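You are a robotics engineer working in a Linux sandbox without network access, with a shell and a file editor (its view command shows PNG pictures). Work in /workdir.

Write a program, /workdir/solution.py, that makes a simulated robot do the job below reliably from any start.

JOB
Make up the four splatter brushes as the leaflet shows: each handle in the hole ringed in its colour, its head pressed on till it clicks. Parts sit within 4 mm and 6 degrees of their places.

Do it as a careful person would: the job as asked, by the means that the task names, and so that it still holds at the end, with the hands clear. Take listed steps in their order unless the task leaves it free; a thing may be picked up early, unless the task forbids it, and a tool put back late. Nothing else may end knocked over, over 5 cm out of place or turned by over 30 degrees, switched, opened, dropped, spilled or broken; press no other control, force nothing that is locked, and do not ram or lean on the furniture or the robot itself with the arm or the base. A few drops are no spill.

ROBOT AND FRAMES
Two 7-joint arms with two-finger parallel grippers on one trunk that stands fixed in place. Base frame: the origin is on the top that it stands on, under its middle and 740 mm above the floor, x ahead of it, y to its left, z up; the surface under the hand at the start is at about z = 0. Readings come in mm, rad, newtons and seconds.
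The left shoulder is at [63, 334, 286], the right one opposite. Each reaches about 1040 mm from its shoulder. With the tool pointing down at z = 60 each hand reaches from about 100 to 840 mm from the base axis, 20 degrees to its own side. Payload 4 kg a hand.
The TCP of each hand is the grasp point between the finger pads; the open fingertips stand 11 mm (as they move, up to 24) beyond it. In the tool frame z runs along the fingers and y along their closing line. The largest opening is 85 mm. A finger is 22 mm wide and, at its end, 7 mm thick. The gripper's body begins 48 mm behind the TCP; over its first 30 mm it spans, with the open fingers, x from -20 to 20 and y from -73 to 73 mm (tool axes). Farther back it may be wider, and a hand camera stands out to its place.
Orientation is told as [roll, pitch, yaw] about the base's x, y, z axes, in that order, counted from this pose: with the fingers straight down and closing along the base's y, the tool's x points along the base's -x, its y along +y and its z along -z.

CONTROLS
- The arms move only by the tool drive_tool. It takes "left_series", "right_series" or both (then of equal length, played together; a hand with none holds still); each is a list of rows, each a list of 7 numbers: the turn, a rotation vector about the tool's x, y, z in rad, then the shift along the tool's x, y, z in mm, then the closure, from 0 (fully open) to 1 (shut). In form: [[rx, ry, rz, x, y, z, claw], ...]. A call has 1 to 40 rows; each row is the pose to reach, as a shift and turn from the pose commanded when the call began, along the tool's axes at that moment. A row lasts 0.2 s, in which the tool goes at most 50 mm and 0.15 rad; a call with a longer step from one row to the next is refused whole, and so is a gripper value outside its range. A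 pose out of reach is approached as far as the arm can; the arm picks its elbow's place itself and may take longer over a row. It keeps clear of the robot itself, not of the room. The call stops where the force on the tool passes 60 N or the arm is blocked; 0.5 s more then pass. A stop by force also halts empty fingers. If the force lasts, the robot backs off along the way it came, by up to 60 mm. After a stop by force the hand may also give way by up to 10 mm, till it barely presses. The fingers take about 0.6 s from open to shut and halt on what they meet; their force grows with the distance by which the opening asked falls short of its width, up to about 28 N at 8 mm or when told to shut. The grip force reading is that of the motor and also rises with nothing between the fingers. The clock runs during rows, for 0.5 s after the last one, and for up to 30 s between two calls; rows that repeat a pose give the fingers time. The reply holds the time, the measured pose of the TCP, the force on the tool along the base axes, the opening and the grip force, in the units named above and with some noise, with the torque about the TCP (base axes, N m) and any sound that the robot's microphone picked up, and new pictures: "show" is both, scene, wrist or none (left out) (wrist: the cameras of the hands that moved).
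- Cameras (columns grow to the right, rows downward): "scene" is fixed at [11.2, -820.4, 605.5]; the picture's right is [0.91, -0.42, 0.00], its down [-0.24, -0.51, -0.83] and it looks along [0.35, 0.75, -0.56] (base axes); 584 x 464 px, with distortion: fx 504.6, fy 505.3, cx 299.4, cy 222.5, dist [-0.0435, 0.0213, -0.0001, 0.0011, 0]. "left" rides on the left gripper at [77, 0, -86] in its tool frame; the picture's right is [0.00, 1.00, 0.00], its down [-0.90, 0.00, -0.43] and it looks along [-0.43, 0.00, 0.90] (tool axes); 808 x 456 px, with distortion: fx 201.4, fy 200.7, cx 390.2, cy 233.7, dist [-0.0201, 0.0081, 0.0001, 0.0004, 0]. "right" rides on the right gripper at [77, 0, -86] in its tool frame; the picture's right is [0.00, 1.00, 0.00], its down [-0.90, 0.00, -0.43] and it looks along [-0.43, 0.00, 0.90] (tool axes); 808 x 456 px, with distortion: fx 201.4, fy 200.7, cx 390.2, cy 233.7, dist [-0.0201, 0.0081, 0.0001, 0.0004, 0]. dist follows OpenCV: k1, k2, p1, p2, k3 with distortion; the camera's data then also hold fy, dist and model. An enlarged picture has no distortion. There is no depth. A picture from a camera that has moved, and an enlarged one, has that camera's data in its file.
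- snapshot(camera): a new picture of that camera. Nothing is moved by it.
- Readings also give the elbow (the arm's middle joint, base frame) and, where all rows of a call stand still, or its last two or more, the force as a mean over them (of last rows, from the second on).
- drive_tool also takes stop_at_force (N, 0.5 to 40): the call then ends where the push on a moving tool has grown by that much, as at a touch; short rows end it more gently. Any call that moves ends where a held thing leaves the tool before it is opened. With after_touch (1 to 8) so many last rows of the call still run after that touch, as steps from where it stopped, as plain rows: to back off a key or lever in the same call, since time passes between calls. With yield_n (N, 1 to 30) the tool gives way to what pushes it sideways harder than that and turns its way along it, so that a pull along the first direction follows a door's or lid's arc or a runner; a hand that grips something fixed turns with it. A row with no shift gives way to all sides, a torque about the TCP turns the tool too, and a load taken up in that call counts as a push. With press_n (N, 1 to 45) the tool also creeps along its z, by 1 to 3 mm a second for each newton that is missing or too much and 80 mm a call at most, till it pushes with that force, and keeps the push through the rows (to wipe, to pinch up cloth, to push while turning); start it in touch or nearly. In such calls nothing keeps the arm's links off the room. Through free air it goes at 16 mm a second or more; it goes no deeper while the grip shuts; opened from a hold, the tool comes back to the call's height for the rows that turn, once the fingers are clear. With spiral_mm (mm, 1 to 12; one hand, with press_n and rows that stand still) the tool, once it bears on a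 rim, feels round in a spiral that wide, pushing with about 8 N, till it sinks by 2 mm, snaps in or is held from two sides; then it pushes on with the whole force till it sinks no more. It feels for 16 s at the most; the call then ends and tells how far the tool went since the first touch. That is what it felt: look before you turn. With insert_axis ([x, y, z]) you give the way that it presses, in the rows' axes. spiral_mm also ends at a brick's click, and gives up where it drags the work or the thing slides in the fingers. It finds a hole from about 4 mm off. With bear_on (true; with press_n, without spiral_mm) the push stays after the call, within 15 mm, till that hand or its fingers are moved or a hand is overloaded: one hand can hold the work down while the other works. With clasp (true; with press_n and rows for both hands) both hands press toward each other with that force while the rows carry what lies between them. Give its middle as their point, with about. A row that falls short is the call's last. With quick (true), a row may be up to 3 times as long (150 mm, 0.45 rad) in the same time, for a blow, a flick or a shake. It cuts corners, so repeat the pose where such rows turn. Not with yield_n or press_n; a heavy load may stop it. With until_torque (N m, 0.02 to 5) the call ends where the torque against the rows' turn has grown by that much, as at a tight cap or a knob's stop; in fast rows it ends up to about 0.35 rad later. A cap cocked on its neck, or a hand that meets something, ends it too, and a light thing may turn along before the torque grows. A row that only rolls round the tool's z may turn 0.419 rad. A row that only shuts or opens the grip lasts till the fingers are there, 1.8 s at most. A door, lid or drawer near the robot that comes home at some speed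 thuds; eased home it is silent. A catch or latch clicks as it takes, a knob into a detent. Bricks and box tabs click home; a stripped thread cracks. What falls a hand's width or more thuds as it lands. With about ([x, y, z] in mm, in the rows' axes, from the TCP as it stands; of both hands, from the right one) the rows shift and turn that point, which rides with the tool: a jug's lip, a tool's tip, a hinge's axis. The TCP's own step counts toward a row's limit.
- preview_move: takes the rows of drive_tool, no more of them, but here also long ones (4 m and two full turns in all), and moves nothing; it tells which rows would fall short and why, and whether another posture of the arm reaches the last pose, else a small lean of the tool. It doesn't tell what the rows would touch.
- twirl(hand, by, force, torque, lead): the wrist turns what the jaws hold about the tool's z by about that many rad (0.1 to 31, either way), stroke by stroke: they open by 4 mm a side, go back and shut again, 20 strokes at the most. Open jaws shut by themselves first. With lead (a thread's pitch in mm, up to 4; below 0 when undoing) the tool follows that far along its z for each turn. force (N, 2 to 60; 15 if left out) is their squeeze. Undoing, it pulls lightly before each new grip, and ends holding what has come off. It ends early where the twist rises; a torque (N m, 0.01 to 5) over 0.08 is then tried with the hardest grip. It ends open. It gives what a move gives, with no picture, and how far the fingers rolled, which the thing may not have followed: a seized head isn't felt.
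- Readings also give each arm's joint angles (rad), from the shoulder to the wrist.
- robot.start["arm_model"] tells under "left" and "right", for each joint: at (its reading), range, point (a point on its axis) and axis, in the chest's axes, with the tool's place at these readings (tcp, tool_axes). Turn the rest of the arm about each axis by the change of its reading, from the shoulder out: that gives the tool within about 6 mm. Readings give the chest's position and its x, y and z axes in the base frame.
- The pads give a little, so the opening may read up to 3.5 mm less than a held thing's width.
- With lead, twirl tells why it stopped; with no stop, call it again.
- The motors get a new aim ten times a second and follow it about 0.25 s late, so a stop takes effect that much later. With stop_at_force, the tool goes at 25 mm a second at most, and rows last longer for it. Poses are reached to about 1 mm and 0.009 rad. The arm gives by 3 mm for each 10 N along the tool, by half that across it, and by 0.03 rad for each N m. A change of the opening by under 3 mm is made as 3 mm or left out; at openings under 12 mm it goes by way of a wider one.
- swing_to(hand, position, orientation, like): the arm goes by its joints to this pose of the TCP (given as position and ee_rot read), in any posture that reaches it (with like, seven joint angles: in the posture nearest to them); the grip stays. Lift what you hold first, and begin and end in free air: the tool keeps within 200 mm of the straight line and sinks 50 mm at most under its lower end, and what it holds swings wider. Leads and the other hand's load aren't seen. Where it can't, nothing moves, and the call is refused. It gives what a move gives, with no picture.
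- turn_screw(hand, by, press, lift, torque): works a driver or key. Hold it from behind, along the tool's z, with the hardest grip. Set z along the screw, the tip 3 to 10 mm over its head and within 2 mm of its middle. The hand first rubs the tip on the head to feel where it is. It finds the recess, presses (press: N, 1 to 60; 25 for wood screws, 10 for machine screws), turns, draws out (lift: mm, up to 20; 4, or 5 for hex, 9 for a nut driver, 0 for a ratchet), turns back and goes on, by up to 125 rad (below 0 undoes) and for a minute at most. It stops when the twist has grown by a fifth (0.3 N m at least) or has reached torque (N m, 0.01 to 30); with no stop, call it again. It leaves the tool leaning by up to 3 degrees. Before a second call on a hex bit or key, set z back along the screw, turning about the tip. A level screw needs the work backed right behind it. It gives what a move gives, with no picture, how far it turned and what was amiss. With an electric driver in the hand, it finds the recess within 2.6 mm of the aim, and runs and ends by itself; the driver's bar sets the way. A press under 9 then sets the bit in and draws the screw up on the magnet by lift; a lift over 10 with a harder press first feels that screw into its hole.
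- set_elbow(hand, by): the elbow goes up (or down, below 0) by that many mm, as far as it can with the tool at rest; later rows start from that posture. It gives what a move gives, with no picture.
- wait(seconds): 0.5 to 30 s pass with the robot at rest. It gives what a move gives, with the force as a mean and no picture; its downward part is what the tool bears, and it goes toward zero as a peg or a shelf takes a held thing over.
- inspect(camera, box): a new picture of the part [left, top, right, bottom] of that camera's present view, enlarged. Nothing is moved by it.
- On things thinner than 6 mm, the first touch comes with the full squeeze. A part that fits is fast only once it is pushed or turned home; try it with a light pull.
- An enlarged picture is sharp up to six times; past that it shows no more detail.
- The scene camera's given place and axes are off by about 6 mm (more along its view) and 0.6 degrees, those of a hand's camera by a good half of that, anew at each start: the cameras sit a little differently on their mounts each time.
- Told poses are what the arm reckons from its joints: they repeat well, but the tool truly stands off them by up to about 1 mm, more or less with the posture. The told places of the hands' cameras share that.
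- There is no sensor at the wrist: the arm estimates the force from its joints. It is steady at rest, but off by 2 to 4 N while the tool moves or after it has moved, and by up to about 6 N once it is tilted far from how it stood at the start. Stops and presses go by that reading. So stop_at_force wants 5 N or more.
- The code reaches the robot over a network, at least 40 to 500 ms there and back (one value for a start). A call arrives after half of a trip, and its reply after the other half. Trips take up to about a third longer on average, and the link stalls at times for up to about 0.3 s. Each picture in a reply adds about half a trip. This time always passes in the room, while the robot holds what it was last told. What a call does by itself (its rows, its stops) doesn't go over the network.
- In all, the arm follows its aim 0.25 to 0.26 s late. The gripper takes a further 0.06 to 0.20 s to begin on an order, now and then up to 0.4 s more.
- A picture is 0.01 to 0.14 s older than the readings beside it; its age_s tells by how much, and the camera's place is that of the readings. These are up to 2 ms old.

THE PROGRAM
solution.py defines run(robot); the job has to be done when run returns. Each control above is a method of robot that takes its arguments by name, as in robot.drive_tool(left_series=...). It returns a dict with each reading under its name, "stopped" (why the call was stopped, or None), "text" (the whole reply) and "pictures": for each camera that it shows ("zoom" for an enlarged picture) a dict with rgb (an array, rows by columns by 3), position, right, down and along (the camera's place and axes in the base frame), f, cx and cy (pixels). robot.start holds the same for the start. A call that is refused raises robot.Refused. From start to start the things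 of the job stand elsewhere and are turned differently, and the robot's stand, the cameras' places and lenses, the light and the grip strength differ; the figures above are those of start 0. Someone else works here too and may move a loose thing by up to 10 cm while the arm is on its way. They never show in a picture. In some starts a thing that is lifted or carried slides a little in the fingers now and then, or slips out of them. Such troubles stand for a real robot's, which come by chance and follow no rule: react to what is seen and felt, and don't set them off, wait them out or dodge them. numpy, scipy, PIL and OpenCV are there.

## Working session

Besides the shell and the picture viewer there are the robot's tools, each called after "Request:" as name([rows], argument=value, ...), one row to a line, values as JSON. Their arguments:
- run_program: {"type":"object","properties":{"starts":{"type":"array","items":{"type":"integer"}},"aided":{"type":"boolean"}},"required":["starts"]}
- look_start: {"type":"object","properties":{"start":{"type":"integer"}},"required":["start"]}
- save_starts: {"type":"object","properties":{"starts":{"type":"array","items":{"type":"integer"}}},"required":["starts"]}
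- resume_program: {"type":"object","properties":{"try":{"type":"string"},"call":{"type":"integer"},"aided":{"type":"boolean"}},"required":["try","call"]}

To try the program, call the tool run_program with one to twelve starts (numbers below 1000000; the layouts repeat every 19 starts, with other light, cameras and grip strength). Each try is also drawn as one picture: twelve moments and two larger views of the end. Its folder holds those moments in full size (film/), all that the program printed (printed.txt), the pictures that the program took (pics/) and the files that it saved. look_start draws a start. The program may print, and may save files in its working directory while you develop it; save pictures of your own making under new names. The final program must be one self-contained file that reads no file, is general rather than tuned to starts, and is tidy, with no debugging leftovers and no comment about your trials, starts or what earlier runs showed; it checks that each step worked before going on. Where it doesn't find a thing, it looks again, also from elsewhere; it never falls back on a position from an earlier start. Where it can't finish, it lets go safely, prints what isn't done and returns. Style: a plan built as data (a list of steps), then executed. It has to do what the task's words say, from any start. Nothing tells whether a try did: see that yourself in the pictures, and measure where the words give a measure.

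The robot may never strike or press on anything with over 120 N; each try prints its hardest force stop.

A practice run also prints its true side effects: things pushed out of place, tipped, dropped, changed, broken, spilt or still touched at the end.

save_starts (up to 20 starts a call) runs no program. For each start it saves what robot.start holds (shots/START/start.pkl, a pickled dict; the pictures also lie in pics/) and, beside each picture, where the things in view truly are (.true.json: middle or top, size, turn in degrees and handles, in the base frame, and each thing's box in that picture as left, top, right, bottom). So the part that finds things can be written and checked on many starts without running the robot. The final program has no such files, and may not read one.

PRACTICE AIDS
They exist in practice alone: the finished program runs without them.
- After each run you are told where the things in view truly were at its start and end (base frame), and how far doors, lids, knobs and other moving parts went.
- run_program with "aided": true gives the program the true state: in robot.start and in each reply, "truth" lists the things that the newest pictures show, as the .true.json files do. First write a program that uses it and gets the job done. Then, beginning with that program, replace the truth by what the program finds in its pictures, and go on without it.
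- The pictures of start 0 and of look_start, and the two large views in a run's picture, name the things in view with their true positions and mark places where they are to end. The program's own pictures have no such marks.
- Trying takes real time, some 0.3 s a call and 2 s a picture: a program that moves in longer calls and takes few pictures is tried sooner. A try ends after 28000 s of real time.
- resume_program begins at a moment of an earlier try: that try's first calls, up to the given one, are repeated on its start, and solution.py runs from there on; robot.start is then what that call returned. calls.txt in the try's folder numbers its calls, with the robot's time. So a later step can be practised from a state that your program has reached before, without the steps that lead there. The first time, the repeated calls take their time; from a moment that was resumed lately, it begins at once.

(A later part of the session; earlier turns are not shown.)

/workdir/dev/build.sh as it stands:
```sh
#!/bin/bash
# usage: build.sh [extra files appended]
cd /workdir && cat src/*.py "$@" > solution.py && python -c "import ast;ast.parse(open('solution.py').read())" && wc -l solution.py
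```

Request:
run_program(starts=[311,312,313,314], aided=true)

```text
start 311: the program ran to its end; ended at 689 s after 250 calls; force stops 0; side effects: none; picture: runs/056_start311/film.png
truly, at the start (base frame, mm): brush stand middle [342.0, 4.0, 26.0], turned -178.0 degrees; red brush handle middle [401.0, 252.0, 25.0], turned 175.0 degrees; blue brush handle middle [298.0, 261.0, 25.0], turned 175.0 degrees; black brush handle middle [453.0, 247.0, 25.0], turned 175.0 degrees; yellow brush handle middle [350.0, 257.0, 25.0], turned 175.0 degrees; flat brush head middle [354.0, -213.0, 9.0], turned -57.0 degrees; stencil brush head middle [466.0, -304.0, 17.0], turned -120.0 degrees; fan brush head middle [322.0, -322.0, 14.0], turned -60.0 degrees; round brush head middle [334.0, -417.0, 7.0], turned -105.0 degrees; brush head board middle [387.0, -291.0, 9.0], turned -71.0 degrees; brush leaflet middle [627.0, -79.0, 133.0], turned -88.0 degrees; handle board middle [375.0, 254.0, 13.0], turned -95.0 degrees
truly, at the end (base frame, mm): brush stand middle [342.0, 4.0, 26.0], turned -178.0 degrees; red brush handle middle [402.0, 252.0, 25.0], turned 175.0 degrees; blue brush handle middle [372.0, 6.0, 74.0], turned -119.0 degrees; black brush handle middle [454.0, 247.0, 25.0], turned 175.0 degrees; yellow brush handle middle [350.0, 257.0, 25.0], turned 175.0 degrees; flat brush head middle [354.0, -213.0, 9.0], turned -57.0 degrees; stencil brush head middle [372.0, 6.0, 141.0], turned -86.0 degrees; fan brush head middle [322.0, -322.0, 14.0], turned -60.0 degrees; round brush head middle [334.0, -417.0, 7.0], turned -105.0 degrees; pink silk middle [113.0, 709.0, 17.0], its own corners [[138.0, 771.0, 0.0], [152.0, 641.0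, 0.0], [43.0, 609.0, 0.0], [46.0, 822.0, 2.0]], 43% lying open
[140] Trouble while trying to press the stencil head onto the blue handle: FAULT stencil stood on its hair
[250] All four brushes are made up.
[250] END 250 calls 69 pics 689.1 s; cpu 85

start 312: the program ran to its end; ended at 385 s after 131 calls; force stops 0; side effects: none; picture: runs/056_start312/film.png
truly, at the start (base frame, mm): brush stand middle [273.0, -45.0, 26.0], turned 179.0 degrees; red brush handle middle [402.0, 205.0, 25.0], turned 157.0 degrees; blue brush handle middle [306.0, 245.0, 25.0], turned 157.0 degrees; black brush handle middle [450.0, 184.0, 25.0], turned 157.0 degrees; yellow brush handle middle [354.0, 225.0, 25.0], turned 157.0 degrees; flat brush head middle [306.0, -311.0, 15.0], turned 130.0 degrees; stencil brush head middle [433.0, -172.0, 9.0], turned 146.0 degrees; fan brush head middle [412.0, -291.0, 15.0], turned 152.0 degrees; round brush head middle [213.0, -366.0, 7.0], turned -18.0 degrees; brush leaflet middle [572.0, -169.0, 133.0], turned -88.0 degrees; brush head board middle [342.0, -305.0, 9.0], turned -91.0 degrees; handle board middle [377.0, 215.0, 13.0], turned -113.0 degrees
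truly, at the end (base frame, mm): brush stand middle [273.0, -45.0, 26.0], turned 179.0 degrees; red brush handle middle [402.0, 205.0, 25.0], turned 157.0 degrees; blue brush handle middle [303.0, -46.0, 74.0], turned -78.0 degrees; black brush handle middle [450.0, 184.0, 25.0], turned 157.0 degrees; yellow brush handle middle [354.0, 225.0, 25.0], turned 157.0 degrees; flat brush head middle [306.0, -311.0, 15.0], turned 130.0 degrees; stencil brush head middle [433.0, -172.0, 9.0], turned 146.0 degrees; fan brush head middle [412.0, -291.0, 15.0], turned 152.0 degrees; round brush head middle [213.0, -366.0, 7.0], turned -18.0 degrees; brush leaflet middle [572.0, -169.0, 133.0], turned -88.0 degrees; brush head board middle [342.0, -305.0, 9.0], turned -91.0 degrees; handle board middle [377.0, 215.0, 13.0], turned -113.0 degrees
[131] LAN))
  File "solution.py", line 1817, in <lambda>
    undone = list(itertools.dropwhile(lambda step: carry_out(cell, step), PLAN))
                                                   ~~~~~~~~~^^^^^^^^^^^^
  File "solution.py", line 1786, in carry_out
    if step.move(cell, *step.details):
       ~~~~~~~~~^^^^^^^^^^^^^^^^^^^^^
  File "solution.py", line 1732, in fit_head
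    pick_up(cell, cell.arms["right"], name)
    ~~~~~~~^^^^^^^^^^^^^^^^^^^^^^^^^^^^^^^^
  File "solution.py", line 1894, in pick_up
    arm = take(cell, name, *choice)
TypeError: Value after * must be an iterable, not NoneType

[131] END 131 calls 42 pics 385.1 s; cpu 57

start 313: the program ran to its end; ended at 678 s after 250 calls; force stops 0; side effects: none; picture: runs/056_start313/film.png
truly, at the start (base frame, mm): brush stand middle [248.0, -10.0, 26.0], turned -131.0 degrees; red brush handle middle [334.0, 280.0, 25.0], turned 167.0 degrees; blue brush handle middle [232.0, 303.0, 25.0], turned 167.0 degrees; black brush handle middle [384.0, 268.0, 25.0], turned 167.0 degrees; yellow brush handle middle [283.0, 291.0, 25.0], turned 167.0 degrees; flat brush head middle [384.0, -172.0, 7.0], turned 46.0 degrees; stencil brush head middle [187.0, -181.0, 14.0], turned 149.0 degrees; fan brush head middle [258.0, -178.0, 15.0], turned 21.0 degrees; round brush head middle [192.0, -245.0, 12.0], turned 100.0 degrees; brush leaflet middle [539.0, -59.0, 133.0], turned -90.0 degrees; brush head board middle [281.0, -242.0, 9.0], turned -92.0 degrees; handle board middle [308.0, 285.0, 13.0], turned -103.0 degrees
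truly, at the end (base frame, mm): brush stand middle [248.0, -10.0, 26.0], turned -131.0 degrees; red brush handle middle [335.0, 280.0, 25.0], turned 167.0 degrees; blue brush handle middle [268.0, 13.0, 74.0], turned 22.0 degrees; black brush handle middle [385.0, 268.0, 25.0], turned 167.0 degrees; yellow brush handle middle [284.0, 291.0, 25.0], turned 167.0 degrees; flat brush head middle [384.0, -172.0, 7.0], turned 46.0 degrees; stencil brush head middle [268.0, 13.0, 141.0], turned -38.0 degrees; fan brush head middle [258.0, -178.0, 15.0], turned 21.0 degrees; round brush head middle [192.0, -245.0, 12.0], turned 101.0 degrees
[59] REFUSED swing_to it found no way there; nothing moved {'hand': array('left', dtype='<U4'), 'position': array([255.7 ,   7.18, 182.15]), 'orientation': array([ 0.  , -0.78,  0.46]), 'like': array([ 1.14,  0.65, -0.63,  1.89,  0.95,  1.47,  0.43])} from [ 0.46  0.94 -1.    2.36  0.89  1.42  2.64] [228.9, 285.3, 99.2]
[138] Trouble while trying to press the stencil head onto the blue handle: FAULT stencil stood on its hair
[249] All four brushes are made up.
[249] END 249 calls 69 pics 677.9 s; cpu 90

start 314: the program ran to its end; ended at 431 s after 130 calls; force stops 0; side effects: none; picture: runs/056_start314/film.png
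truly, at the start (base frame, mm): brush stand middle [263.0, 93.0, 26.0], turned -165.0 degrees; red brush handle middle [415.0, 298.0, 25.0], turned 162.0 degrees; blue brush handle middle [317.0, 331.0, 25.0], turned 162.0 degrees; black brush handle middle [465.0, 282.0, 25.0], turned 162.0 degrees; yellow brush handle middle [366.0, 314.0, 25.0], turned 162.0 degrees; flat brush head middle [410.0, -146.0, 14.0], turned 170.0 degrees; stencil brush head middle [483.0, -184.0, 9.0], turned -82.0 degrees; fan brush head middle [299.0, -238.0, 13.0], turned -67.0 degrees; round brush head middle [372.0, -91.0, 7.0], turned -97.0 degrees; handle board middle [390.0, 306.0, 13.0], turned -108.0 degrees; brush head board middle [385.0, -205.0, 9.0], turned -90.0 degrees; brush leaflet middle [642.0, 65.0, 133.0], turned -87.0 degrees
truly, at the end (base frame, mm): brush stand middle [263.0, 93.0, 26.0], turned -165.0 degrees; red brush handle middle [416.0, 298.0, 25.0], turned 162.0 degrees; blue brush handle middle [292.0, 100.0, 74.0], turned 92.0 degrees; black brush handle middle [466.0, 281.0, 25.0], turned 162.0 degrees; yellow brush handle middle [367.0, 314.0, 25.0], turned 162.0 degrees; flat brush head middle [410.0, -146.0, 14.0], turned 170.0 degrees; stencil brush head middle [483.0, -184.0, 9.0], turned -82.0 degrees; fan brush head middle [299.0, -238.0, 13.0], turned -67.0 degrees; round brush head middle [372.0, -91.0, 7.0], turned -97.0 degrees; brush head board middle [385.0, -205.0, 9.0], turned -90.0 degrees; brush leaflet middle [642.0, 65.0, 133.0], turned -87.0 degrees
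[130] LAN))
  File "solution.py", line 1817, in <lambda>
    undone = list(itertools.dropwhile(lambda step: carry_out(cell, step), PLAN))
                                                   ~~~~~~~~~^^^^^^^^^^^^
  File "solution.py", line 1786, in carry_out
    if step.move(cell, *step.details):
       ~~~~~~~~~^^^^^^^^^^^^^^^^^^^^^
  File "solution.py", line 1732, in fit_head
    pick_up(cell, cell.arms["right"], name)
    ~~~~~~~^^^^^^^^^^^^^^^^^^^^^^^^^^^^^^^^
  File "solution.py", line 1894, in pick_up
    arm = take(cell, name, *choice)
TypeError: Value after * must be an iterable, not NoneType

[130] END 130 calls 42 pics 430.1 s; cpu 57
```

```bash
cd /workdir && for s in 311 313; do grep "stencil" runs/056_start$s/log.txt | cut -c1-180; echo; done
```

```text
[104 p32 276s] spot stencil [-0.02  0.42  0.34  0.23] at [ 465.7 -304.5   17.8] tilt 91.0 yaw -30.3 err [-0.3 -0.5  0.8] true tilt 91 yaw -120.0
[122 p41 341s] spot stencil [-0.08  0.39  0.31  0.19] at [ 465.6 -304.2   17.6] tilt 91.0 yaw -30.5 err [-0.4 -0.2  0.6] true tilt 91 yaw -120.0
[126 p42 353s] pregrasp stencil [  0.4   -1.     0.3  125.    -0.09  -0.01  -0.39] at [ 465.8 -303.9   17.6] tilt 91.0 yaw -30.4 err [-0.2  0.1  0.6] true tilt 91 yaw -120.0
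[128 p42 357s] shut stencil [18.5  0.4  1.  -0.1] at [ 465.8 -303.9   17.6] tilt 91.0 yaw -30.4 err [0.8 1.1 0.6] true tilt 91 yaw -50.0
[133 p43 374s] gauge stencil [ 0.49  0.18  0.01  0.21 -0.21] at [ 464.9 -512.1   54.8] tilt 179.4 yaw 179.9 err [-0.1 -0.1  0.8] true tilt 179 yaw 92.0
Trouble while trying to press the stencil head onto the blue handle: FAULT stencil stood on its hair
[160 p49 448s] spot stencil [-0.6   0.27  0.03  0.04] at [ 465.3 -511.1   26.7] tilt 180.0 yaw 180.0 err [ 0.3 -0.1  0.7] true tilt 180 yaw 92.0
[166 p52 468s] spot stencil [-0.62  0.25  0.03  0.03] at [ 465.1 -511.1   26.7] tilt 180.0 yaw 180.0 err [ 0.1 -0.1  0.7] true tilt 180 yaw 92.0
[170 p53 482s] pregrasp stencil [  0.49  -1.     8.3  125.    -0.48   0.39   0.08] at [ 465.5 -510.7   26.6] tilt 180.0 yaw -180.0 err [0.5 0.3 0.6] true tilt 180 yaw 92.0
[172 p53 486s] shut stencil [18.5  0.5  0.4 -0.9] at [ 465.5 -510.7   26.6] tilt 180.0 yaw -180.0 err [0.5 0.3 0.6] true tilt 180 yaw 92.0
[177 p54 502s] gauge stencil [ 0.48 -0.1  -0.04 -0.09 -0.36] at [ 502.1 -421.7   58.9] tilt 90.3 yaw -15.2 err [ 0.1  0.3 -0.1] true tilt 90 yaw -17.0
[179 p54 507s] down stencil [ 0.34  0.   -1.3   0.9 ] at [ 502.2 -421.7    9.7] tilt 89.9 yaw -15.7 err [0.2 0.3 0.7] true tilt 90 yaw -3.0
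[190 p57 531s] spot stencil [0.01 0.45 0.31 0.21] at [ 501.7 -421.7    9.7] tilt 90.7 yaw -16.2 err [-0.3  0.3  0.7] true tilt 91 yaw -106.0
[194 p58 548s] pregrasp stencil [ 0.34 -1.    0.   60.   -0.21 -0.06  0.32] at [ 501.5 -422.     9.7] tilt 90.7 yaw -16.0 err [-0.5  0.   0.7] true tilt 91 yaw -106.0
[196 p58 552s] shut stencil [16.8  1.6 -0.1  0.2] at [ 501.5 -422.     9.7] tilt 90.7 yaw -16.0 err [-0.5  0.   0.7] true tilt 90 yaw -143.0
[202 p59 566s] gauge stencil [ 0.43 -0.11  0.01  0.51  0.99] at [ 501.7 -422.6   75.7] tilt 1.0 yaw -0.1 err [-0.3  0.4 -0.3] true tilt 1 yaw 92.0
[204 p59 571s] down stencil [ 0.36  1.3  -1.8   0.6 ] at [ 501.5 -422.4   26.1] tilt 0.2 yaw -0.0 err [-0.5  0.6  0.1] true tilt 0 yaw 92.0
[216 p62 597s] upright stencil 0.33 at [ 501.4 -423.    26. ] tilt 0.0 yaw -0.0 err [-0.6  0.  -0. ] true tilt 0 yaw 92.0
[220 p63 615s] pregrasp stencil [ 0.39 -1.    0.    0.    0.12  0.06  0.07] at [ 501.6 -422.9   26.1] tilt 0.0 yaw -0.0 err [-0.4  0.1  0.1] true tilt 0 yaw 92.0
[222 p63 619s] shut stencil [18.5  2.1  0.3  0.9] at [ 501.6 -422.9   26.1] tilt 0.0 yaw -0.0 err [ 0.6 -0.9  0.1] true tilt 1 yaw 92.0
[227 p64 631s] gauge stencil [ 0.45  0.28 -0.05 -0.34  0.18] at [372.5   5.2 189.8] tilt 0.4 yaw -177.5 err [-0.5  0.2 -0.2] true tilt 1 yaw -86.0
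[230 p65 634s] gauge stencil [ 0.46  0.1  -0.03 -0.24 -0.18] at [372.1   6.5 173.6] tilt 0.2 yaw -177.4 err [ 0.1 -0.5  0.6] true tilt 0 yaw -86.0
[231 p65 639s] mount stencil [ 5.7  0.4  0.  -0.1] at [372.    6.9 146.5] tilt 0.2 yaw -177.4 err [ 0.  -0.1  0.5] true tilt 0 yaw -86.0
[236 p65 646s] press stencil [ 1.   5.  18.5  2.8 -1.2 12. ] at [372.8   7.2 141.1] tilt 0.2 yaw -177.5 err [-0.2  0.2  0.1] true tilt 0 yaw -86.0
[247 p68 673s] upright stencil 0.32 at [372.    5.6 140.8] tilt 0.6 yaw -177.6 err [-0.  -0.4 -0.2] true tilt 1 yaw -86.0

[108 p35 304s] spot stencil [-0.13  0.12 -0.01] at [ 271.1 -179.4   59.6] tilt 101.8 yaw 88.8 err [84.1  1.6 45.6] true tilt 102 yaw 149.0
[114 p38 329s] spot stencil [-0.09  0.44  0.32  0.17] at [ 187.7 -180.7   14.2] tilt 102.8 yaw -121.2 err [0.7 0.3 0.2] true tilt 102 yaw 149.0
[120 p41 350s] spot stencil [-0.1   0.4   0.32  0.17] at [ 187.3 -180.9   14.2] tilt 102.7 yaw -121.1 err [0.3 0.1 0.2] true tilt 102 yaw 149.0
[123 p42 361s] pregrasp stencil [  0.35  -1.     0.6  135.     0.07   0.13  -0.38] at [ 187.6 -181.1   14.4] tilt 102.7 yaw -121.3 err [ 0.6 -0.1  0.4] true tilt 102 yaw 149.0
[126 p42 366s] shut stencil [18.2 -0.4 -0.6 -2. ] at [ 187.6 -181.1   14.4] tilt 102.7 yaw -121.3 err [ 0.6 -0.1  0.4] true tilt 102 yaw 154.0
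[131 p43 384s] gauge stencil [ 0.48  0.36  0.08 -1.34  0.22] at [ 447.8 -368.2   56.3] tilt 179.7 yaw -0.1 err [-0.2 -1.2  1.3] true tilt 179 yaw -89.0
Trouble while trying to press the stencil head onto the blue handle: FAULT stencil stood on its hair
[158 p49 444s] spot stencil [-0.66  0.24  0.01 -0.03] at [ 448.7 -367.8   26.9] tilt 180.0 yaw 180.0 err [-0.3  0.2  0.9] true tilt 180 yaw -89.0
[164 p52 464s] spot stencil [-0.65  0.27  0.03  0.01] at [ 448.7 -367.9   26.8] tilt 180.0 yaw 180.0 err [-0.3  0.1  0.8] true tilt 180 yaw -89.0
[168 p53 482s] pregrasp stencil [  0.47  -1.     8.3  125.     0.56  -0.52   0.46] at [ 448.2 -368.4   26.3] tilt 180.0 yaw -180.0 err [-0.8 -0.4  0.3] true tilt 180 yaw -89.0
[170 p53 486s] shut stencil [18.2 -0.3 -1.5  1.1] at [ 448.2 -368.4   26.3] tilt 180.0 yaw -180.0 err [ 0.2 -0.4  0.3] true tilt 179 yaw -89.0
[175 p54 502s] gauge stencil [ 0.51 -0.16 -0.01 -0.11 -0.32] at [ 483.6 -457.3   59.1] tilt 90.3 yaw 22.8 err [ 0.6 -0.3  0.1] true tilt 90 yaw -158.0
[177 p54 508s] down stencil [ 0.2  0.7 -1.5  1.6] at [ 484.4 -457.9    9.3] tilt 90.3 yaw 22.3 err [ 0.4 -0.9  0.3] true tilt 90 yaw -160.0
[188 p57 532s] spot stencil [-0.08  0.41  0.27  0.18] at [ 484.4 -456.9    9.4] tilt 90.5 yaw -157.7 err [0.4 0.1 0.4] true tilt 91 yaw 113.0
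[192 p58 550s] pregrasp stencil [ 0.38 -1.    0.   60.   -0.34  0.06  0.08] at [ 484.6 -456.8    9.4] tilt 90.5 yaw -157.4 err [0.6 0.2 0.4] true tilt 91 yaw 113.0
[194 p58 554s] shut stencil [17.3  0.6  1.1 -0.2] at [ 484.6 -456.8    9.4] tilt 90.5 yaw -157.4 err [0.6 0.2 0.4] true tilt 90 yaw 12.0
[201 p59 570s] gauge stencil [ 0.42 -0.48  0.12  0.88  1.64] at [ 484.2 -476.    75. ] tilt 1.9 yaw 134.7 err [ 0.2  0.  -1. ] true tilt 2 yaw -133.0
[203 p59 576s] down stencil [-0.77 -0.7  -1.1   2.  ] at [ 484.6 -475.6   25.1] tilt 0.3 yaw 134.8 err [-0.4 -0.6 -0.9] true tilt 0 yaw -133.0
[216 p62 604s] upright stencil 0.34 at [ 485.4 -474.9   25.5] tilt 0.0 yaw 134.8 err [ 0.4 -0.9 -0.5] true tilt 0 yaw -133.0
[219 p63 612s] pregrasp stencil [ 0.38 -1.    0.    0.    0.3  -0.41  0.06] at [ 485.5 -474.4   25.6] tilt 0.0 yaw 134.8 err [ 0.5 -0.4 -0.4] true tilt 0 yaw -133.0
[221 p63 616s] shut stencil [18.2  0.5  0.5  0. ] at [ 485.5 -474.4   25.6] tilt 0.0 yaw 134.8 err [-0.5 -0.4 -0.4] true tilt 1 yaw -133.0
[227 p64 628s] gauge stencil [ 0.46  0.23  0.16 -0.96  0.1 ] at [268.   13.5 190.4] tilt 0.7 yaw -131.0 err [ 0.  -0.5  0.4] true tilt 1 yaw -38.0
[229 p65 630s] gauge stencil [ 0.46  0.1   0.08 -0.25 -0.2 ] at [268.5  12.2 173.2] tilt 0.3 yaw -131.0 err [0.5 0.2 0.2] true tilt 0 yaw -38.0
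[230 p65 635s] mount stencil [ 5.73  0.5   0.2  -0.6 ] at [268.9  13.  146.8] tilt 0.4 yaw -131.0 err [0.9 0.  0.8] true tilt 0 yaw -38.0
[234 p65 641s] press stencil [ 1.   4.  18.2 -1.1  0.1  7.8] at [268.4  13.5 141.1] tilt 0.2 yaw -131.0 err [0.4 0.5 0.1] true tilt 0 yaw -38.0
[245 p68 668s] upright stencil 0.32 at [268.2  12.8 140.6] tilt 0.4 yaw -131.0 err [ 0.2 -0.2 -0.4] true tilt 0 yaw -38.0
```

```bash
cd /workdir && bash dev/build.sh dev/trace.py
```

```text
1885 solution.py
```

Request:
run_program(starts=[315,316,317,318,319,320,321,322,323,324,325,326], aided=true)

```text
start 315: the program ran to its end; ended at 1747 s after 637 calls; force stops 0; side effects: none; picture: runs/057_start315/film.png
truly, at the start (base frame, mm): brush stand middle [312.0, -110.0, 26.0], turned -173.0 degrees; red brush handle middle [378.0, 185.0, 25.0], turned -178.0 degrees; blue brush handle middle [274.0, 181.0, 25.0], turned -178.0 degrees; black brush handle middle [430.0, 187.0, 25.0], turned -178.0 degrees; yellow brush handle middle [326.0, 183.0, 25.0], turned -178.0 degrees; flat brush head middle [278.0, -324.0, 15.0], turned -7.0 degrees; stencil brush head middle [203.0, -361.0, 9.0], turned -9.0 degrees; fan brush head middle [332.0, -366.0, 15.0], turned -49.0 degrees; round brush head middle [396.0, -310.0, 15.0], turned 30.0 degrees; handle board middle [351.0, 183.0, 13.0], turned -88.0 degrees; brush leaflet middle [589.0, -108.0, 133.0], turned -92.0 degrees; brush head board middle [331.0, -374.0, 9.0], turned -99.0 degrees
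truly, at the end (base frame, mm): brush stand middle [312.0, -110.0, 26.0], turned -173.0 degrees; red brush handle middle [401.0, -99.0, 74.0], turned -108.0 degrees; blue brush handle middle [342.0, -106.0, 74.0], turned -112.0 degrees; black brush handle middle [282.0, -113.0, 74.0], turned -3.0 degrees; yellow brush handle middle [222.0, -120.0, 74.0], turned -115.0 degrees; flat brush head middle [401.0, -99.0, 143.0], turned -173.0 degrees; stencil brush head middle [342.0, -106.0, 141.0], turned -151.0 degrees; fan brush head middle [282.0, -113.0, 144.0], turned 7.0 degrees; round brush head middle [222.0, -121.0, 145.0], turned -104.0 degrees; pink silk middle [63.0, 659.0, 17.0], its own corners [[89.0, 721.0, 0.0], [102.0, 591.0, 0.0], [-7.0, 559.0, 0.0], [-3.0, 772.0, 2.0]], 43% lying open
[264]    STOPPED 264 drive_tool stopped in row 6 (right hand): the held thing left the tool; the commanded pose is now the measured one
[264] Trouble while trying to press the flat head onto the red handle: the right hand was stopped: stopped in row 6 (right hand): the held thing left the tool; the commanded pose is now the measured one
[371]    STOPPED 371 swing_to stopped (right hand): the held thing left the tool; the commanded pose is now the measured one
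[371] Trouble while trying to press the stencil head onto the blue handle: the swing was stopped: stopped (right hand): the held thing left the tool; the commanded pose is now the measured one
[465]    STOPPED 465 swing_to stopped (right hand): the held thing left the tool; the commanded pose is now the measured one
[465] Trouble while trying to press the fan head onto the black handle: the swing was stopped: stopped (right hand): the held thing left the tool; the commanded pose is now the measured one
[637] All four brushes are made up.
[637] END 637 calls 168 pics 1747.4 s; cpu 155

start 316: the program ran to its end; ended at 1719 s after 621 calls; force stops 0; side effects: none; picture: runs/057_start316/film.png
truly, at the start (base frame, mm): brush stand middle [285.0, -12.0, 26.0], turned -11.0 degrees; red brush handle middle [320.0, 262.0, 25.0], turned 148.0 degrees; blue brush handle middle [232.0, 317.0, 25.0], turned 148.0 degrees; black brush handle middle [364.0, 235.0, 25.0], turned 148.0 degrees; yellow brush handle middle [276.0, 290.0, 25.0], turned 148.0 degrees; flat brush head middle [405.0, -271.0, 15.0], turned 89.0 degrees; stencil brush head middle [313.0, -224.0, 17.0], turned -152.0 degrees; fan brush head middle [321.0, -306.0, 16.0], turned -62.0 degrees; round brush head middle [238.0, -292.0, 11.0], turned 154.0 degrees; brush leaflet middle [592.0, -88.0, 133.0], turned -87.0 degrees; handle board middle [298.0, 276.0, 13.0], turned -122.0 degrees; brush head board middle [338.0, -279.0, 9.0], turned -78.0 degrees
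truly, at the end (base frame, mm): brush stand middle [285.0, -12.0, 26.0], turned -11.0 degrees; red brush handle middle [196.0, 5.0, 74.0], turned -152.0 degrees; blue brush handle middle [255.0, -6.0, 74.0], turned -140.0 degrees; black brush handle middle [314.0, -17.0, 74.0], turned -127.0 degrees; yellow brush handle middle [373.0, -28.0, 74.0], turned -108.0 degrees; flat brush head middle [196.0, 5.0, 143.0], turned 170.0 degrees; stencil brush head middle [255.0, -6.0, 141.0], turned 81.0 degrees; fan brush head middle [314.0, -17.0, 143.0], turned 169.0 degrees; round brush head middle [373.0, -28.0, 145.0], turned -173.0 degrees
[621] All four brushes are made up.
[621] END 621 calls 156 pics 1718.5 s; cpu 151

start 317: the program ran to its end; ended at 1767 s after 579 calls; force stops 0; side effects: none; picture: runs/057_start317/film.png
truly, at the start (base frame, mm): brush stand middle [300.0, -151.0, 26.0], turned 29.0 degrees; red brush handle middle [314.0, 161.0, 25.0], turned -179.0 degrees; blue brush handle middle [210.0, 160.0, 25.0], turned -179.0 degrees; black brush handle middle [366.0, 161.0, 25.0], turned -179.0 degrees; yellow brush handle middle [262.0, 160.0, 25.0], turned -179.0 degrees; flat brush head middle [376.0, -371.0, 7.0], turned -11.0 degrees; stencil brush head middle [290.0, -402.0, 17.0], turned -67.0 degrees; fan brush head middle [319.0, -350.0, 15.0], turned -29.0 degrees; round brush head middle [272.0, -299.0, 15.0], turned 60.0 degrees; brush leaflet middle [564.0, -67.0, 133.0], turned -89.0 degrees; brush head board middle [259.0, -354.0, 9.0], turned -93.0 degrees; handle board middle [288.0, 160.0, 13.0], turned -89.0 degrees
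truly, at the end (base frame, mm): brush stand middle [300.0, -151.0, 26.0], turned 29.0 degrees; red brush handle middle [221.0, -194.0, 74.0], turned -134.0 degrees; blue brush handle middle [274.0, -166.0, 74.0], turned -114.0 degrees; black brush handle middle [326.0, -136.0, 74.0], turned -138.0 degrees; yellow brush handle middle [379.0, -107.0, 74.0], turned -115.0 degrees; flat brush head middle [221.0, -194.0, 144.0], turned -152.0 degrees; stencil brush head middle [273.0, -166.0, 142.0], turned -49.0 degrees; fan brush head middle [326.0, -137.0, 143.0], turned -152.0 degrees; round brush head middle [379.0, -107.0, 145.0], turned 119.0 degrees
[312] Trouble while trying to press the stencil head onto the blue handle: the fingers did not shut on the stencil head
[434]    STOPPED 434 swing_to stopped (right hand): the held thing left the tool; the commanded pose is now the measured one
[434] Trouble while trying to press the fan head onto the black handle: the swing was stopped: stopped (right hand): the held thing left the tool; the commanded pose is now the measured one
[579] All four brushes are made up.
[579] END 579 calls 154 pics 1766.9 s; cpu 152

start 318: the program ran to its end; ended at 1587 s after 556 calls; force stops 0; side effects: none; picture: runs/057_start318/film.png
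truly, at the start (base frame, mm): brush stand middle [301.0, -20.0, 26.0], turned -115.0 degrees; red brush handle middle [371.0, 243.0, 25.0], turned 162.0 degrees; blue brush handle middle [273.0, 276.0, 25.0], turned 162.0 degrees; black brush handle middle [421.0, 227.0, 25.0], turned 162.0 degrees; yellow brush handle middle [322.0, 260.0, 25.0], turned 162.0 degrees; flat brush head middle [457.0, -318.0, 15.0], turned -69.0 degrees; stencil brush head middle [387.0, -375.0, 15.0], turned -58.0 degrees; fan brush head middle [324.0, -224.0, 11.0], turned 68.0 degrees; round brush head middle [307.0, -310.0, 13.0], turned 57.0 degrees; brush head board middle [398.0, -295.0, 9.0], turned -103.0 degrees; brush leaflet middle [640.0, -138.0, 133.0], turned -95.0 degrees; handle board middle [346.0, 251.0, 13.0], turned -108.0 degrees
truly, at the end (base frame, mm): brush stand middle [301.0, -20.0, 26.0], turned -115.0 degrees; red brush handle middle [338.0, 62.0, 74.0], turned -142.0 degrees; blue brush handle middle [313.0, 7.0, 74.0], turned 15.0 degrees; black brush handle middle [288.0, -47.0, 74.0], turned 13.0 degrees; yellow brush handle middle [263.0, -102.0, 74.0], turned 11.0 degrees; flat brush head middle [338.0, 62.0, 143.0], turned -114.0 degrees; stencil brush head middle [313.0, 7.0, 141.0], turned 29.0 degrees; fan brush head middle [288.0, -47.0, 143.0], turned -114.0 degrees; round brush head middle [263.0, -102.0, 145.0], turned 23.0 degrees; pink silk middle [113.0, 709.0, 17.0], its own corners [[138.0, 771.0, 0.0], [152.0, 641.0, 0.0], [43.0, 609.0, 0.0], [46.0, 822.0, 2.0]], 43% lying open
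[348]    STOPPED 348 swing_to stopped (right hand): the held thing left the tool; the commanded pose is now the measured one
[348] Trouble while trying to press the stencil head onto the blue handle: the swing was stopped: stopped (right hand): the held thing left the tool; the commanded pose is now the measured one
[556] All four brushes are made up.
[556] END 556 calls 146 pics 1586.7 s; cpu 130

start 319: the program ran to its end; ended at 1492 s after 500 calls; force stops 0; side effects: none; picture: runs/057_start319/film.png
truly, at the start (base frame, mm): brush stand middle [292.0, 42.0, 26.0], turned -146.0 degrees; red brush handle middle [411.0, 301.0, 25.0], turned 173.0 degrees; blue brush handle middle [307.0, 314.0, 25.0], turned 173.0 degrees; black brush handle middle [462.0, 294.0, 25.0], turned 173.0 degrees; yellow brush handle middle [359.0, 308.0, 25.0], turned 173.0 degrees; flat brush head middle [471.0, -171.0, 7.0], turned 58.0 degrees; stencil brush head middle [381.0, -278.0, 17.0], turned -38.0 degrees; fan brush head middle [280.0, -296.0, 11.0], turned -128.0 degrees; round brush head middle [322.0, -264.0, 15.0], turned -109.0 degrees; brush leaflet middle [618.0, -52.0, 133.0], turned -87.0 degrees; brush head board middle [381.0, -299.0, 9.0], turned -80.0 degrees; handle board middle [384.0, 304.0, 13.0], turned -97.0 degrees
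truly, at the end (base frame, mm): brush stand middle [292.0, 42.0, 26.0], turned -146.0 degrees; red brush handle middle [367.0, 92.0, 74.0], turned -131.0 degrees; blue brush handle middle [316.0, 59.0, 74.0], turned 26.0 degrees; black brush handle middle [266.0, 25.0, 74.0], turned 29.0 degrees; yellow brush handle middle [217.0, -9.0, 74.0], turned 70.0 degrees; flat brush head middle [366.0, 92.0, 143.0], turned -146.0 degrees; stencil brush head middle [316.0, 59.0, 141.0], turned -99.0 degrees; fan brush head middle [519.0, -203.0, 8.0], turned -2.0 degrees; round brush head middle [322.0, -264.0, 15.0], turned -109.0 degrees; pink silk middle [113.0, 759.0, 17.0], its own corners [[138.0, 821.0, 0.0], [152.0, 691.0, 0.0], [43.0, 659.0, 0.0], [46.0, 872.0, 2.0]], 43% lying open
[392]    STOPPED 392 swing_to stopped (left hand): the held thing left the tool; the commanded pose is now the measured one
[392] Trouble while trying to press the fan head onto the black handle: the swing was stopped: stopped (left hand): the held thing left the tool; the commanded pose is now the measured one
[420] Trouble while trying to press the fan head onto the black handle: the fan head cannot be gripped where it is
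[438] Trouble while trying to press the fan head onto the black handle: the fan head cannot be gripped where it is
[455] Trouble while trying to press the fan head onto the black handle: the fan head cannot be gripped where it is
[475] Trouble while trying to press the fan head onto the black handle: the fan head cannot be gripped where it is
[494] Trouble while trying to press the fan head onto the black handle: the fan head cannot be gripped where it is
[500] Not done: press the fan head onto the black handle
[500] Not done: press the round head onto the yellow handle
[500] Not done: check the flat brush once more
[500] Not done: check the stencil brush once more
[500] Not done: check the fan brush once more
[500] END 500 calls 135 pics 1492.1 s; cpu 154

start 320: the program ran to its end; ended at 3198 s after 985 calls; force stops 0; side effects: none; picture: runs/057_start320/film.png
truly, at the start (base frame, mm): brush stand middle [405.0, -55.0, 26.0], turned -45.0 degrees; red brush handle middle [419.0, 214.0, 25.0], turned -177.0 degrees; blue brush handle middle [315.0, 208.0, 25.0], turned -177.0 degrees; black brush handle middle [471.0, 217.0, 25.0], turned -177.0 degrees; yellow brush handle middle [367.0, 211.0, 25.0], turned -177.0 degrees; flat brush head middle [299.0, -347.0, 15.0], turned 150.0 degrees; stencil brush head middle [287.0, -283.0, 14.0], turned 131.0 degrees; fan brush head middle [380.0, -273.0, 15.0], turned 158.0 degrees; round brush head middle [466.0, -359.0, 12.0], turned -37.0 degrees; handle board middle [393.0, 212.0, 13.0], turned -87.0 degrees; brush leaflet middle [637.0, -90.0, 133.0], turned -91.0 degrees; brush head board middle [378.0, -300.0, 9.0], turned -90.0 degrees
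truly, at the end (base frame, mm): brush stand middle [405.0, -55.0, 26.0], turned -45.0 degrees; red brush handle middle [342.0, 9.0, 74.0], turned -140.0 degrees; blue brush handle middle [384.0, -34.0, 74.0], turned 38.0 degrees; black brush handle middle [427.0, -76.0, 74.0], turned -143.0 degrees; yellow brush handle middle [469.0, -118.0, 74.0], turned 36.0 degrees; flat brush head middle [342.0, 9.0, 143.0], turned -45.0 degrees; stencil brush head middle [384.0, -34.0, 141.0], turned 50.0 degrees; fan brush head middle [427.0, -76.0, 143.0], turned 135.0 degrees; round brush head middle [470.0, -118.0, 145.0], turned 89.0 degrees; pink silk middle [113.0, 709.0, 17.0], its own corners [[138.0, 771.0, 0.0], [152.0, 641.0, 0.0], [43.0, 609.0, 0.0], [46.0, 822.0, 2.0]], 43% lying open
[224] REFUSED swing_to it found no way there; nothing moved {'hand': array('right', dtype='<U5'), 'position': array([ 470.56, -492.36,  113.17]), 'orientation': array([-0.  ,  1.05,  1.34]), 'like': array([ 0.4 ,  0.92,  0.31,  1.75,  0.78,  1.14, -2.53])} from [ 0.2   0.73 -0.48  2.15  0.75  1.2  -0.27] [295.6, -347.2, 94.9]
[250]    STOPPED 250 swing_to stopped (right hand): the held thing left the tool; the commanded pose is now the measured one
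[250] Trouble while trying to press the flat head onto the red handle: the swing was stopped: stopped (right hand): the held thing left the tool; the commanded pose is now the measured one
[251]    STOPPED 251 drive_tool stopped in row 1 (right hand): the held thing left the tool; the commanded pose is now the measured one
[251] Trouble while trying to press the flat head onto the red handle: the right hand was stopped: stopped in row 1 (right hand): the held thing left the tool; the commanded pose is now the measured one
[504] Trouble while trying to press the flat head onto the red handle: the flat head is nowhere to be seen
[796]    STOPPED 796 swing_to stopped (right hand): the held thing left the tool; the commanded pose is now the measured one
[796] Trouble while trying to press the fan head onto the black handle: the swing was stopped: stopped (right hand): the held thing left the tool; the commanded pose is now the measured one
[826] REFUSED swing_to it found no way there; nothing moved {'hand': array('right', dtype='<U5'), 'position': array([ 437.07, -511.56,  113.8 ]), 'orientation': array([0.  , 1.04, 1.2 ]), 'like': array([ 0.36,  0.92,  0.34,  1.76,  0.71,  1.16, -2.53])} from [ 0.1   0.72 -0.54  2.02  0.63  1.22 -0.04] [315.5, -310.1, 95.6]
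[891]    STOPPED 891 swing_to stopped (right hand): the held thing left the tool; the commanded pose is now the measured one
[891] Trouble while trying to press the round head onto the yellow handle: the swing was stopped: stopped (right hand): the held thing left the tool; the commanded pose is now the measured one
[983] All four brushes are made up.
[983] END 983 calls 340 pics 3197.5 s; cpu 506

start 321: the program ran to its end; ended at 1628 s after 590 calls; force stops 0; side effects: none; picture: runs/057_start321/film.png
truly, at the start (base frame, mm): brush stand middle [382.0, -104.0, 26.0], turned -98.0 degrees; red brush handle middle [364.0, 192.0, 25.0], turned 168.0 degrees; blue brush handle middle [262.0, 215.0, 25.0], turned 168.0 degrees; black brush handle middle [415.0, 181.0, 25.0], turned 168.0 degrees; yellow brush handle middle [313.0, 204.0, 25.0], turned 168.0 degrees; flat brush head middle [318.0, -370.0, 15.0], turned 101.0 degrees; stencil brush head middle [413.0, -438.0, 16.0], turned -39.0 degrees; fan brush head middle [433.0, -276.0, 7.0], turned 5.0 degrees; round brush head middle [397.0, -350.0, 16.0], turned -69.0 degrees; brush leaflet middle [613.0, -110.0, 133.0], turned -92.0 degrees; brush head board middle [320.0, -380.0, 9.0], turned -77.0 degrees; handle board middle [338.0, 198.0, 13.0], turned -102.0 degrees
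truly, at the end (base frame, mm): brush stand middle [382.0, -104.0, 26.0], turned -98.0 degrees; red brush handle middle [395.0, -15.0, 74.0], turned -129.0 degrees; blue brush handle middle [386.0, -74.0, 74.0], turned -16.0 degrees; black brush handle middle [377.0, -134.0, 74.0], turned -15.0 degrees; yellow brush handle middle [369.0, -193.0, 74.0], turned -19.0 degrees; flat brush head middle [395.0, -15.0, 143.0], turned -98.0 degrees; stencil brush head middle [386.0, -75.0, 141.0], turned -13.0 degrees; fan brush head middle [377.0, -134.0, 143.0], turned -99.0 degrees; round brush head middle [369.0, -194.0, 145.0], turned -77.0 degrees; pink silk middle [113.0, 659.0, 17.0], its own corners [[138.0, 721.0, 0.0], [152.0, 591.0, 0.0], [43.0, 559.0, 0.0], [46.0, 772.0, 2.0]], 43% lying open
[451]    STOPPED 451 swing_to stopped (right hand): the held thing left the tool; the commanded pose is now the measured one
[451] Trouble while trying to press the round head onto the yellow handle: the swing was stopped: stopped (right hand): the held thing left the tool; the commanded pose is now the measured one
[590] All four brushes are made up.
[590] END 590 calls 151 pics 1627.5 s; cpu 123

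start 322: the program ran to its end; ended at 1773 s after 662 calls; force stops 0; side effects: none; picture: runs/057_start322/film.png
truly, at the start (base frame, mm): brush stand middle [337.0, -56.0, 26.0], turned 45.0 degrees; red brush handle middle [416.0, 251.0, 25.0], turned 174.0 degrees; blue brush handle middle [312.0, 263.0, 25.0], turned 174.0 degrees; black brush handle middle [467.0, 246.0, 25.0], turned 174.0 degrees; yellow brush handle middle [364.0, 257.0, 25.0], turned 174.0 degrees; flat brush head middle [442.0, -391.0, 7.0], turned 88.0 degrees; stencil brush head middle [245.0, -311.0, 9.0], turned -93.0 degrees; fan brush head middle [490.0, -294.0, 11.0], turned 122.0 degrees; round brush head middle [341.0, -309.0, 15.0], turned -149.0 degrees; brush head board middle [391.0, -288.0, 9.0], turned -90.0 degrees; brush leaflet middle [645.0, 47.0, 133.0], turned -86.0 degrees; handle board middle [389.0, 254.0, 13.0], turned -96.0 degrees
truly, at the end (base frame, mm): brush stand middle [337.0, -56.0, 26.0], turned 45.0 degrees; red brush handle middle [273.0, -120.0, 74.0], turned -126.0 degrees; blue brush handle middle [316.0, -77.0, 74.0], turned -141.0 degrees; black brush handle middle [358.0, -35.0, 74.0], turned -145.0 degrees; yellow brush handle middle [401.0, 7.0, 74.0], turned -125.0 degrees; flat brush head middle [273.0, -120.0, 143.0], turned 45.0 degrees; stencil brush head middle [316.0, -78.0, 141.0], turned 157.0 degrees; fan brush head middle [358.0, -35.0, 143.0], turned -136.0 degrees; round brush head middle [401.0, 7.0, 145.0], turned 138.0 degrees; pink silk middle [113.0, 709.0, 17.0], its own corners [[138.0, 771.0, 0.0], [152.0, 641.0, 0.0], [43.0, 609.0, 0.0], [46.0, 822.0, 2.0]], 43% lying open
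[378]    STOPPED 378 swing_to stopped (right hand): the held thing left the tool; the commanded pose is now the measured one
[378] Trouble while trying to press the fan head onto the black handle: the swing was stopped: stopped (right hand): the held thing left the tool; the commanded pose is now the measured one
[433]    STOPPED 433 drive_tool stopped in row 8 (right hand): the held thing left the tool; the commanded pose is now the measured one
[433] Trouble while trying to press the fan head onto the black handle: the right hand was stopped: stopped in row 8 (right hand): the held thing left the tool; the commanded pose is now the measured one
[471]    STOPPED 471 drive_tool stopped in row 7 (right hand): the held thing left the tool; the commanded pose is now the measured one
[471] Trouble while trying to press the fan head onto the black handle: the fan head slipped out of the fingers
[662] All four brushes are made up.
[662] END 662 calls 176 pics 1773.2 s; cpu 163

start 323: the program ran to its end; ended at 1632 s after 529 calls; force stops 0; side effects: none; picture: runs/057_start323/film.png
truly, at the start (base frame, mm): brush stand middle [359.0, -95.0, 26.0], turned 77.0 degrees; red brush handle middle [415.0, 154.0, 25.0], turned 158.0 degrees; blue brush handle middle [318.0, 192.0, 25.0], turned 158.0 degrees; black brush handle middle [463.0, 135.0, 25.0], turned 158.0 degrees; yellow brush handle middle [366.0, 173.0, 25.0], turned 158.0 degrees; flat brush head middle [316.0, -303.0, 7.0], turned -123.0 degrees; stencil brush head middle [388.0, -374.0, 17.0], turned 150.0 degrees; fan brush head middle [497.0, -368.0, 13.0], turned 83.0 degrees; round brush head middle [316.0, -464.0, 7.0], turned 138.0 degrees; brush leaflet middle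 [652.0, -36.0, 133.0], turned -93.0 degrees; brush head board middle [405.0, -382.0, 9.0], turned -64.0 degrees; handle board middle [390.0, 163.0, 13.0], turned -112.0 degrees
truly, at the end (base frame, mm): brush stand middle [359.0, -95.0, 26.0], turned 77.0 degrees; red brush handle middle [339.0, -183.0, 74.0], turned -14.0 degrees; blue brush handle middle [353.0, -124.0, 74.0], turned -44.0 degrees; black brush handle middle [366.0, -66.0, 74.0], turned -133.0 degrees; yellow brush handle middle [379.0, -7.0, 74.0], turned -135.0 degrees; flat brush head middle [339.0, -183.0, 143.0], turned -103.0 degrees; stencil brush head middle [353.0, -124.0, 141.0], turned 161.0 degrees; fan brush head middle [366.0, -66.0, 143.0], turned -103.0 degrees; round brush head middle [379.0, -7.0, 145.0], turned -162.0 degrees
[529] All four brushes are made up.
[529] END 529 calls 136 pics 1631.5 s; cpu 111

start 324: the program ran to its end; ended at 1562 s after 604 calls; force stops 0; side effects: none; picture: runs/057_start324/film.png
truly, at the start (base frame, mm): brush stand middle [200.0, 101.0, 26.0], turned 126.0 degrees; red brush handle middle [292.0, 386.0, 25.0], turned 158.0 degrees; blue brush handle middle [196.0, 425.0, 25.0], turned 158.0 degrees; black brush handle middle [341.0, 367.0, 25.0], turned 158.0 degrees; yellow brush handle middle [244.0, 406.0, 25.0], turned 158.0 degrees; flat brush head middle [198.0, -88.0, 10.0], turned -152.0 degrees; stencil brush head middle [252.0, -232.0, 17.0], turned -57.0 degrees; fan brush head middle [200.0, -174.0, 13.0], turned -39.0 degrees; round brush head middle [414.0, -214.0, 7.0], turned -168.0 degrees; brush leaflet middle [549.0, 13.0, 133.0], turned -88.0 degrees; handle board middle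 [267.0, 396.0, 13.0], turned -112.0 degrees; brush head board middle [285.0, -182.0, 9.0], turned -98.0 degrees
truly, at the end (base frame, mm): brush stand middle [200.0, 101.0, 26.0], turned 126.0 degrees; red brush handle middle [252.0, 28.0, 74.0], turned -127.0 degrees; blue brush handle middle [217.0, 77.0, 74.0], turned 2.0 degrees; black brush handle middle [182.0, 126.0, 74.0], turned -142.0 degrees; yellow brush handle middle [147.0, 174.0, 74.0], turned -150.0 degrees; flat brush head middle [252.0, 28.0, 143.0], turned 126.0 degrees; stencil brush head middle [217.0, 77.0, 141.0], turned -136.0 degrees; fan brush head middle [182.0, 126.0, 143.0], turned 126.0 degrees; round brush head middle [147.0, 174.0, 145.0], turned -101.0 degrees
[604] All four brushes are made up.
[604] END 604 calls 141 pics 1562.1 s; cpu 132

start 325: the program ran to its end; ended at 1495 s after 502 calls; force stops 0; side effects: none; picture: runs/057_start325/film.png
truly, at the start (base frame, mm): brush stand middle [296.0, 37.0, 26.0], turned 162.0 degrees; red brush handle middle [421.0, 378.0, 25.0], turned 175.0 degrees; blue brush handle middle [318.0, 388.0, 25.0], turned 175.0 degrees; black brush handle middle [473.0, 373.0, 25.0], turned 175.0 degrees; yellow brush handle middle [370.0, 383.0, 25.0], turned 175.0 degrees; flat brush head middle [384.0, -228.0, 13.0], turned 58.0 degrees; stencil brush head middle [307.0, -102.0, 17.0], turned 63.0 degrees; fan brush head middle [314.0, -173.0, 14.0], turned -102.0 degrees; round brush head middle [488.0, -141.0, 9.0], turned -49.0 degrees; brush head board middle [385.0, -155.0, 9.0], turned -90.0 degrees; handle board middle [395.0, 380.0, 13.0], turned -95.0 degrees; brush leaflet middle [633.0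, 88.0, 133.0], turned -89.0 degrees
truly, at the end (base frame, mm): brush stand middle [296.0, 37.0, 26.0], turned 162.0 degrees; red brush handle middle [381.0, 9.0, 74.0], turned -139.0 degrees; blue brush handle middle [325.0, 28.0, 74.0], turned 16.0 degrees; black brush handle middle [267.0, 47.0, 74.0], turned 39.0 degrees; yellow brush handle middle [211.0, 66.0, 74.0], turned 63.0 degrees; flat brush head middle [381.0, 9.0, 143.0], turned 162.0 degrees; stencil brush head middle [324.0, 28.0, 141.0], turned -108.0 degrees; fan brush head middle [267.0, 47.0, 143.0], turned 161.0 degrees; round brush head middle [210.0, 66.0, 145.0], turned -105.0 degrees
[502] All four brushes are made up.
[502] END 502 calls 131 pics 1494.4 s; cpu 111

start 326: the program ran to its end; ended at 1478 s after 541 calls; force stops 0; side effects: none; picture: runs/057_start326/film.png
truly, at the start (base frame, mm): brush stand middle [302.0, 90.0, 26.0], turned -144.0 degrees; red brush handle middle [446.0, 369.0, 25.0], turned -169.0 degrees; blue brush handle middle [344.0, 349.0, 25.0], turned -169.0 degrees; black brush handle middle [497.0, 378.0, 25.0], turned -169.0 degrees; yellow brush handle middle [395.0, 359.0, 25.0], turned -169.0 degrees; flat brush head middle [406.0, -64.0, 9.0], turned -81.0 degrees; stencil brush head middle [388.0, -130.0, 17.0], turned -135.0 degrees; fan brush head middle [458.0, -111.0, 15.0], turned -179.0 degrees; round brush head middle [283.0, -180.0, 10.0], turned -40.0 degrees; brush head board middle [385.0, -155.0, 9.0], turned -90.0 degrees; handle board middle [420.0, 363.0, 13.0], turned -79.0 degrees; brush leaflet middle [655.0, 31.0, 133.0], turned -88.0 degrees
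truly, at the end (base frame, mm): brush stand middle [302.0, 90.0, 26.0], turned -144.0 degrees; red brush handle middle [375.0, 142.0, 74.0], turned -149.0 degrees; blue brush handle middle [326.0, 107.0, 74.0], turned 30.0 degrees; black brush handle middle [278.0, 72.0, 74.0], turned 27.0 degrees; yellow brush handle middle [229.0, 37.0, 74.0], turned 47.0 degrees; flat brush head middle [375.0, 142.0, 143.0], turned -144.0 degrees; stencil brush head middle [326.0, 107.0, 141.0], turned -47.0 degrees; fan brush head middle [278.0, 72.0, 143.0], turned -145.0 degrees; round brush head middle [229.0, 37.0, 145.0], turned 102.0 degrees
[461] REFUSED swing_to it found no way there; nothing moved {'hand': array('right', dtype='<U5'), 'position': array([ 502.17, -294.76,  114.04]), 'orientation': array([-0.  ,  1.04,  1.56]), 'like': array([ 0.68,  0.98,  0.15,  1.52,  0.71,  1.4 , -2.55])} from [ 0.23  0.73 -0.63  1.95  0.41  1.14 -0.33] [278.1, -183.3, 89.3]
[540] All four brushes are made up.
[540] END 540 calls 136 pics 1478.2 s; cpu 114
```

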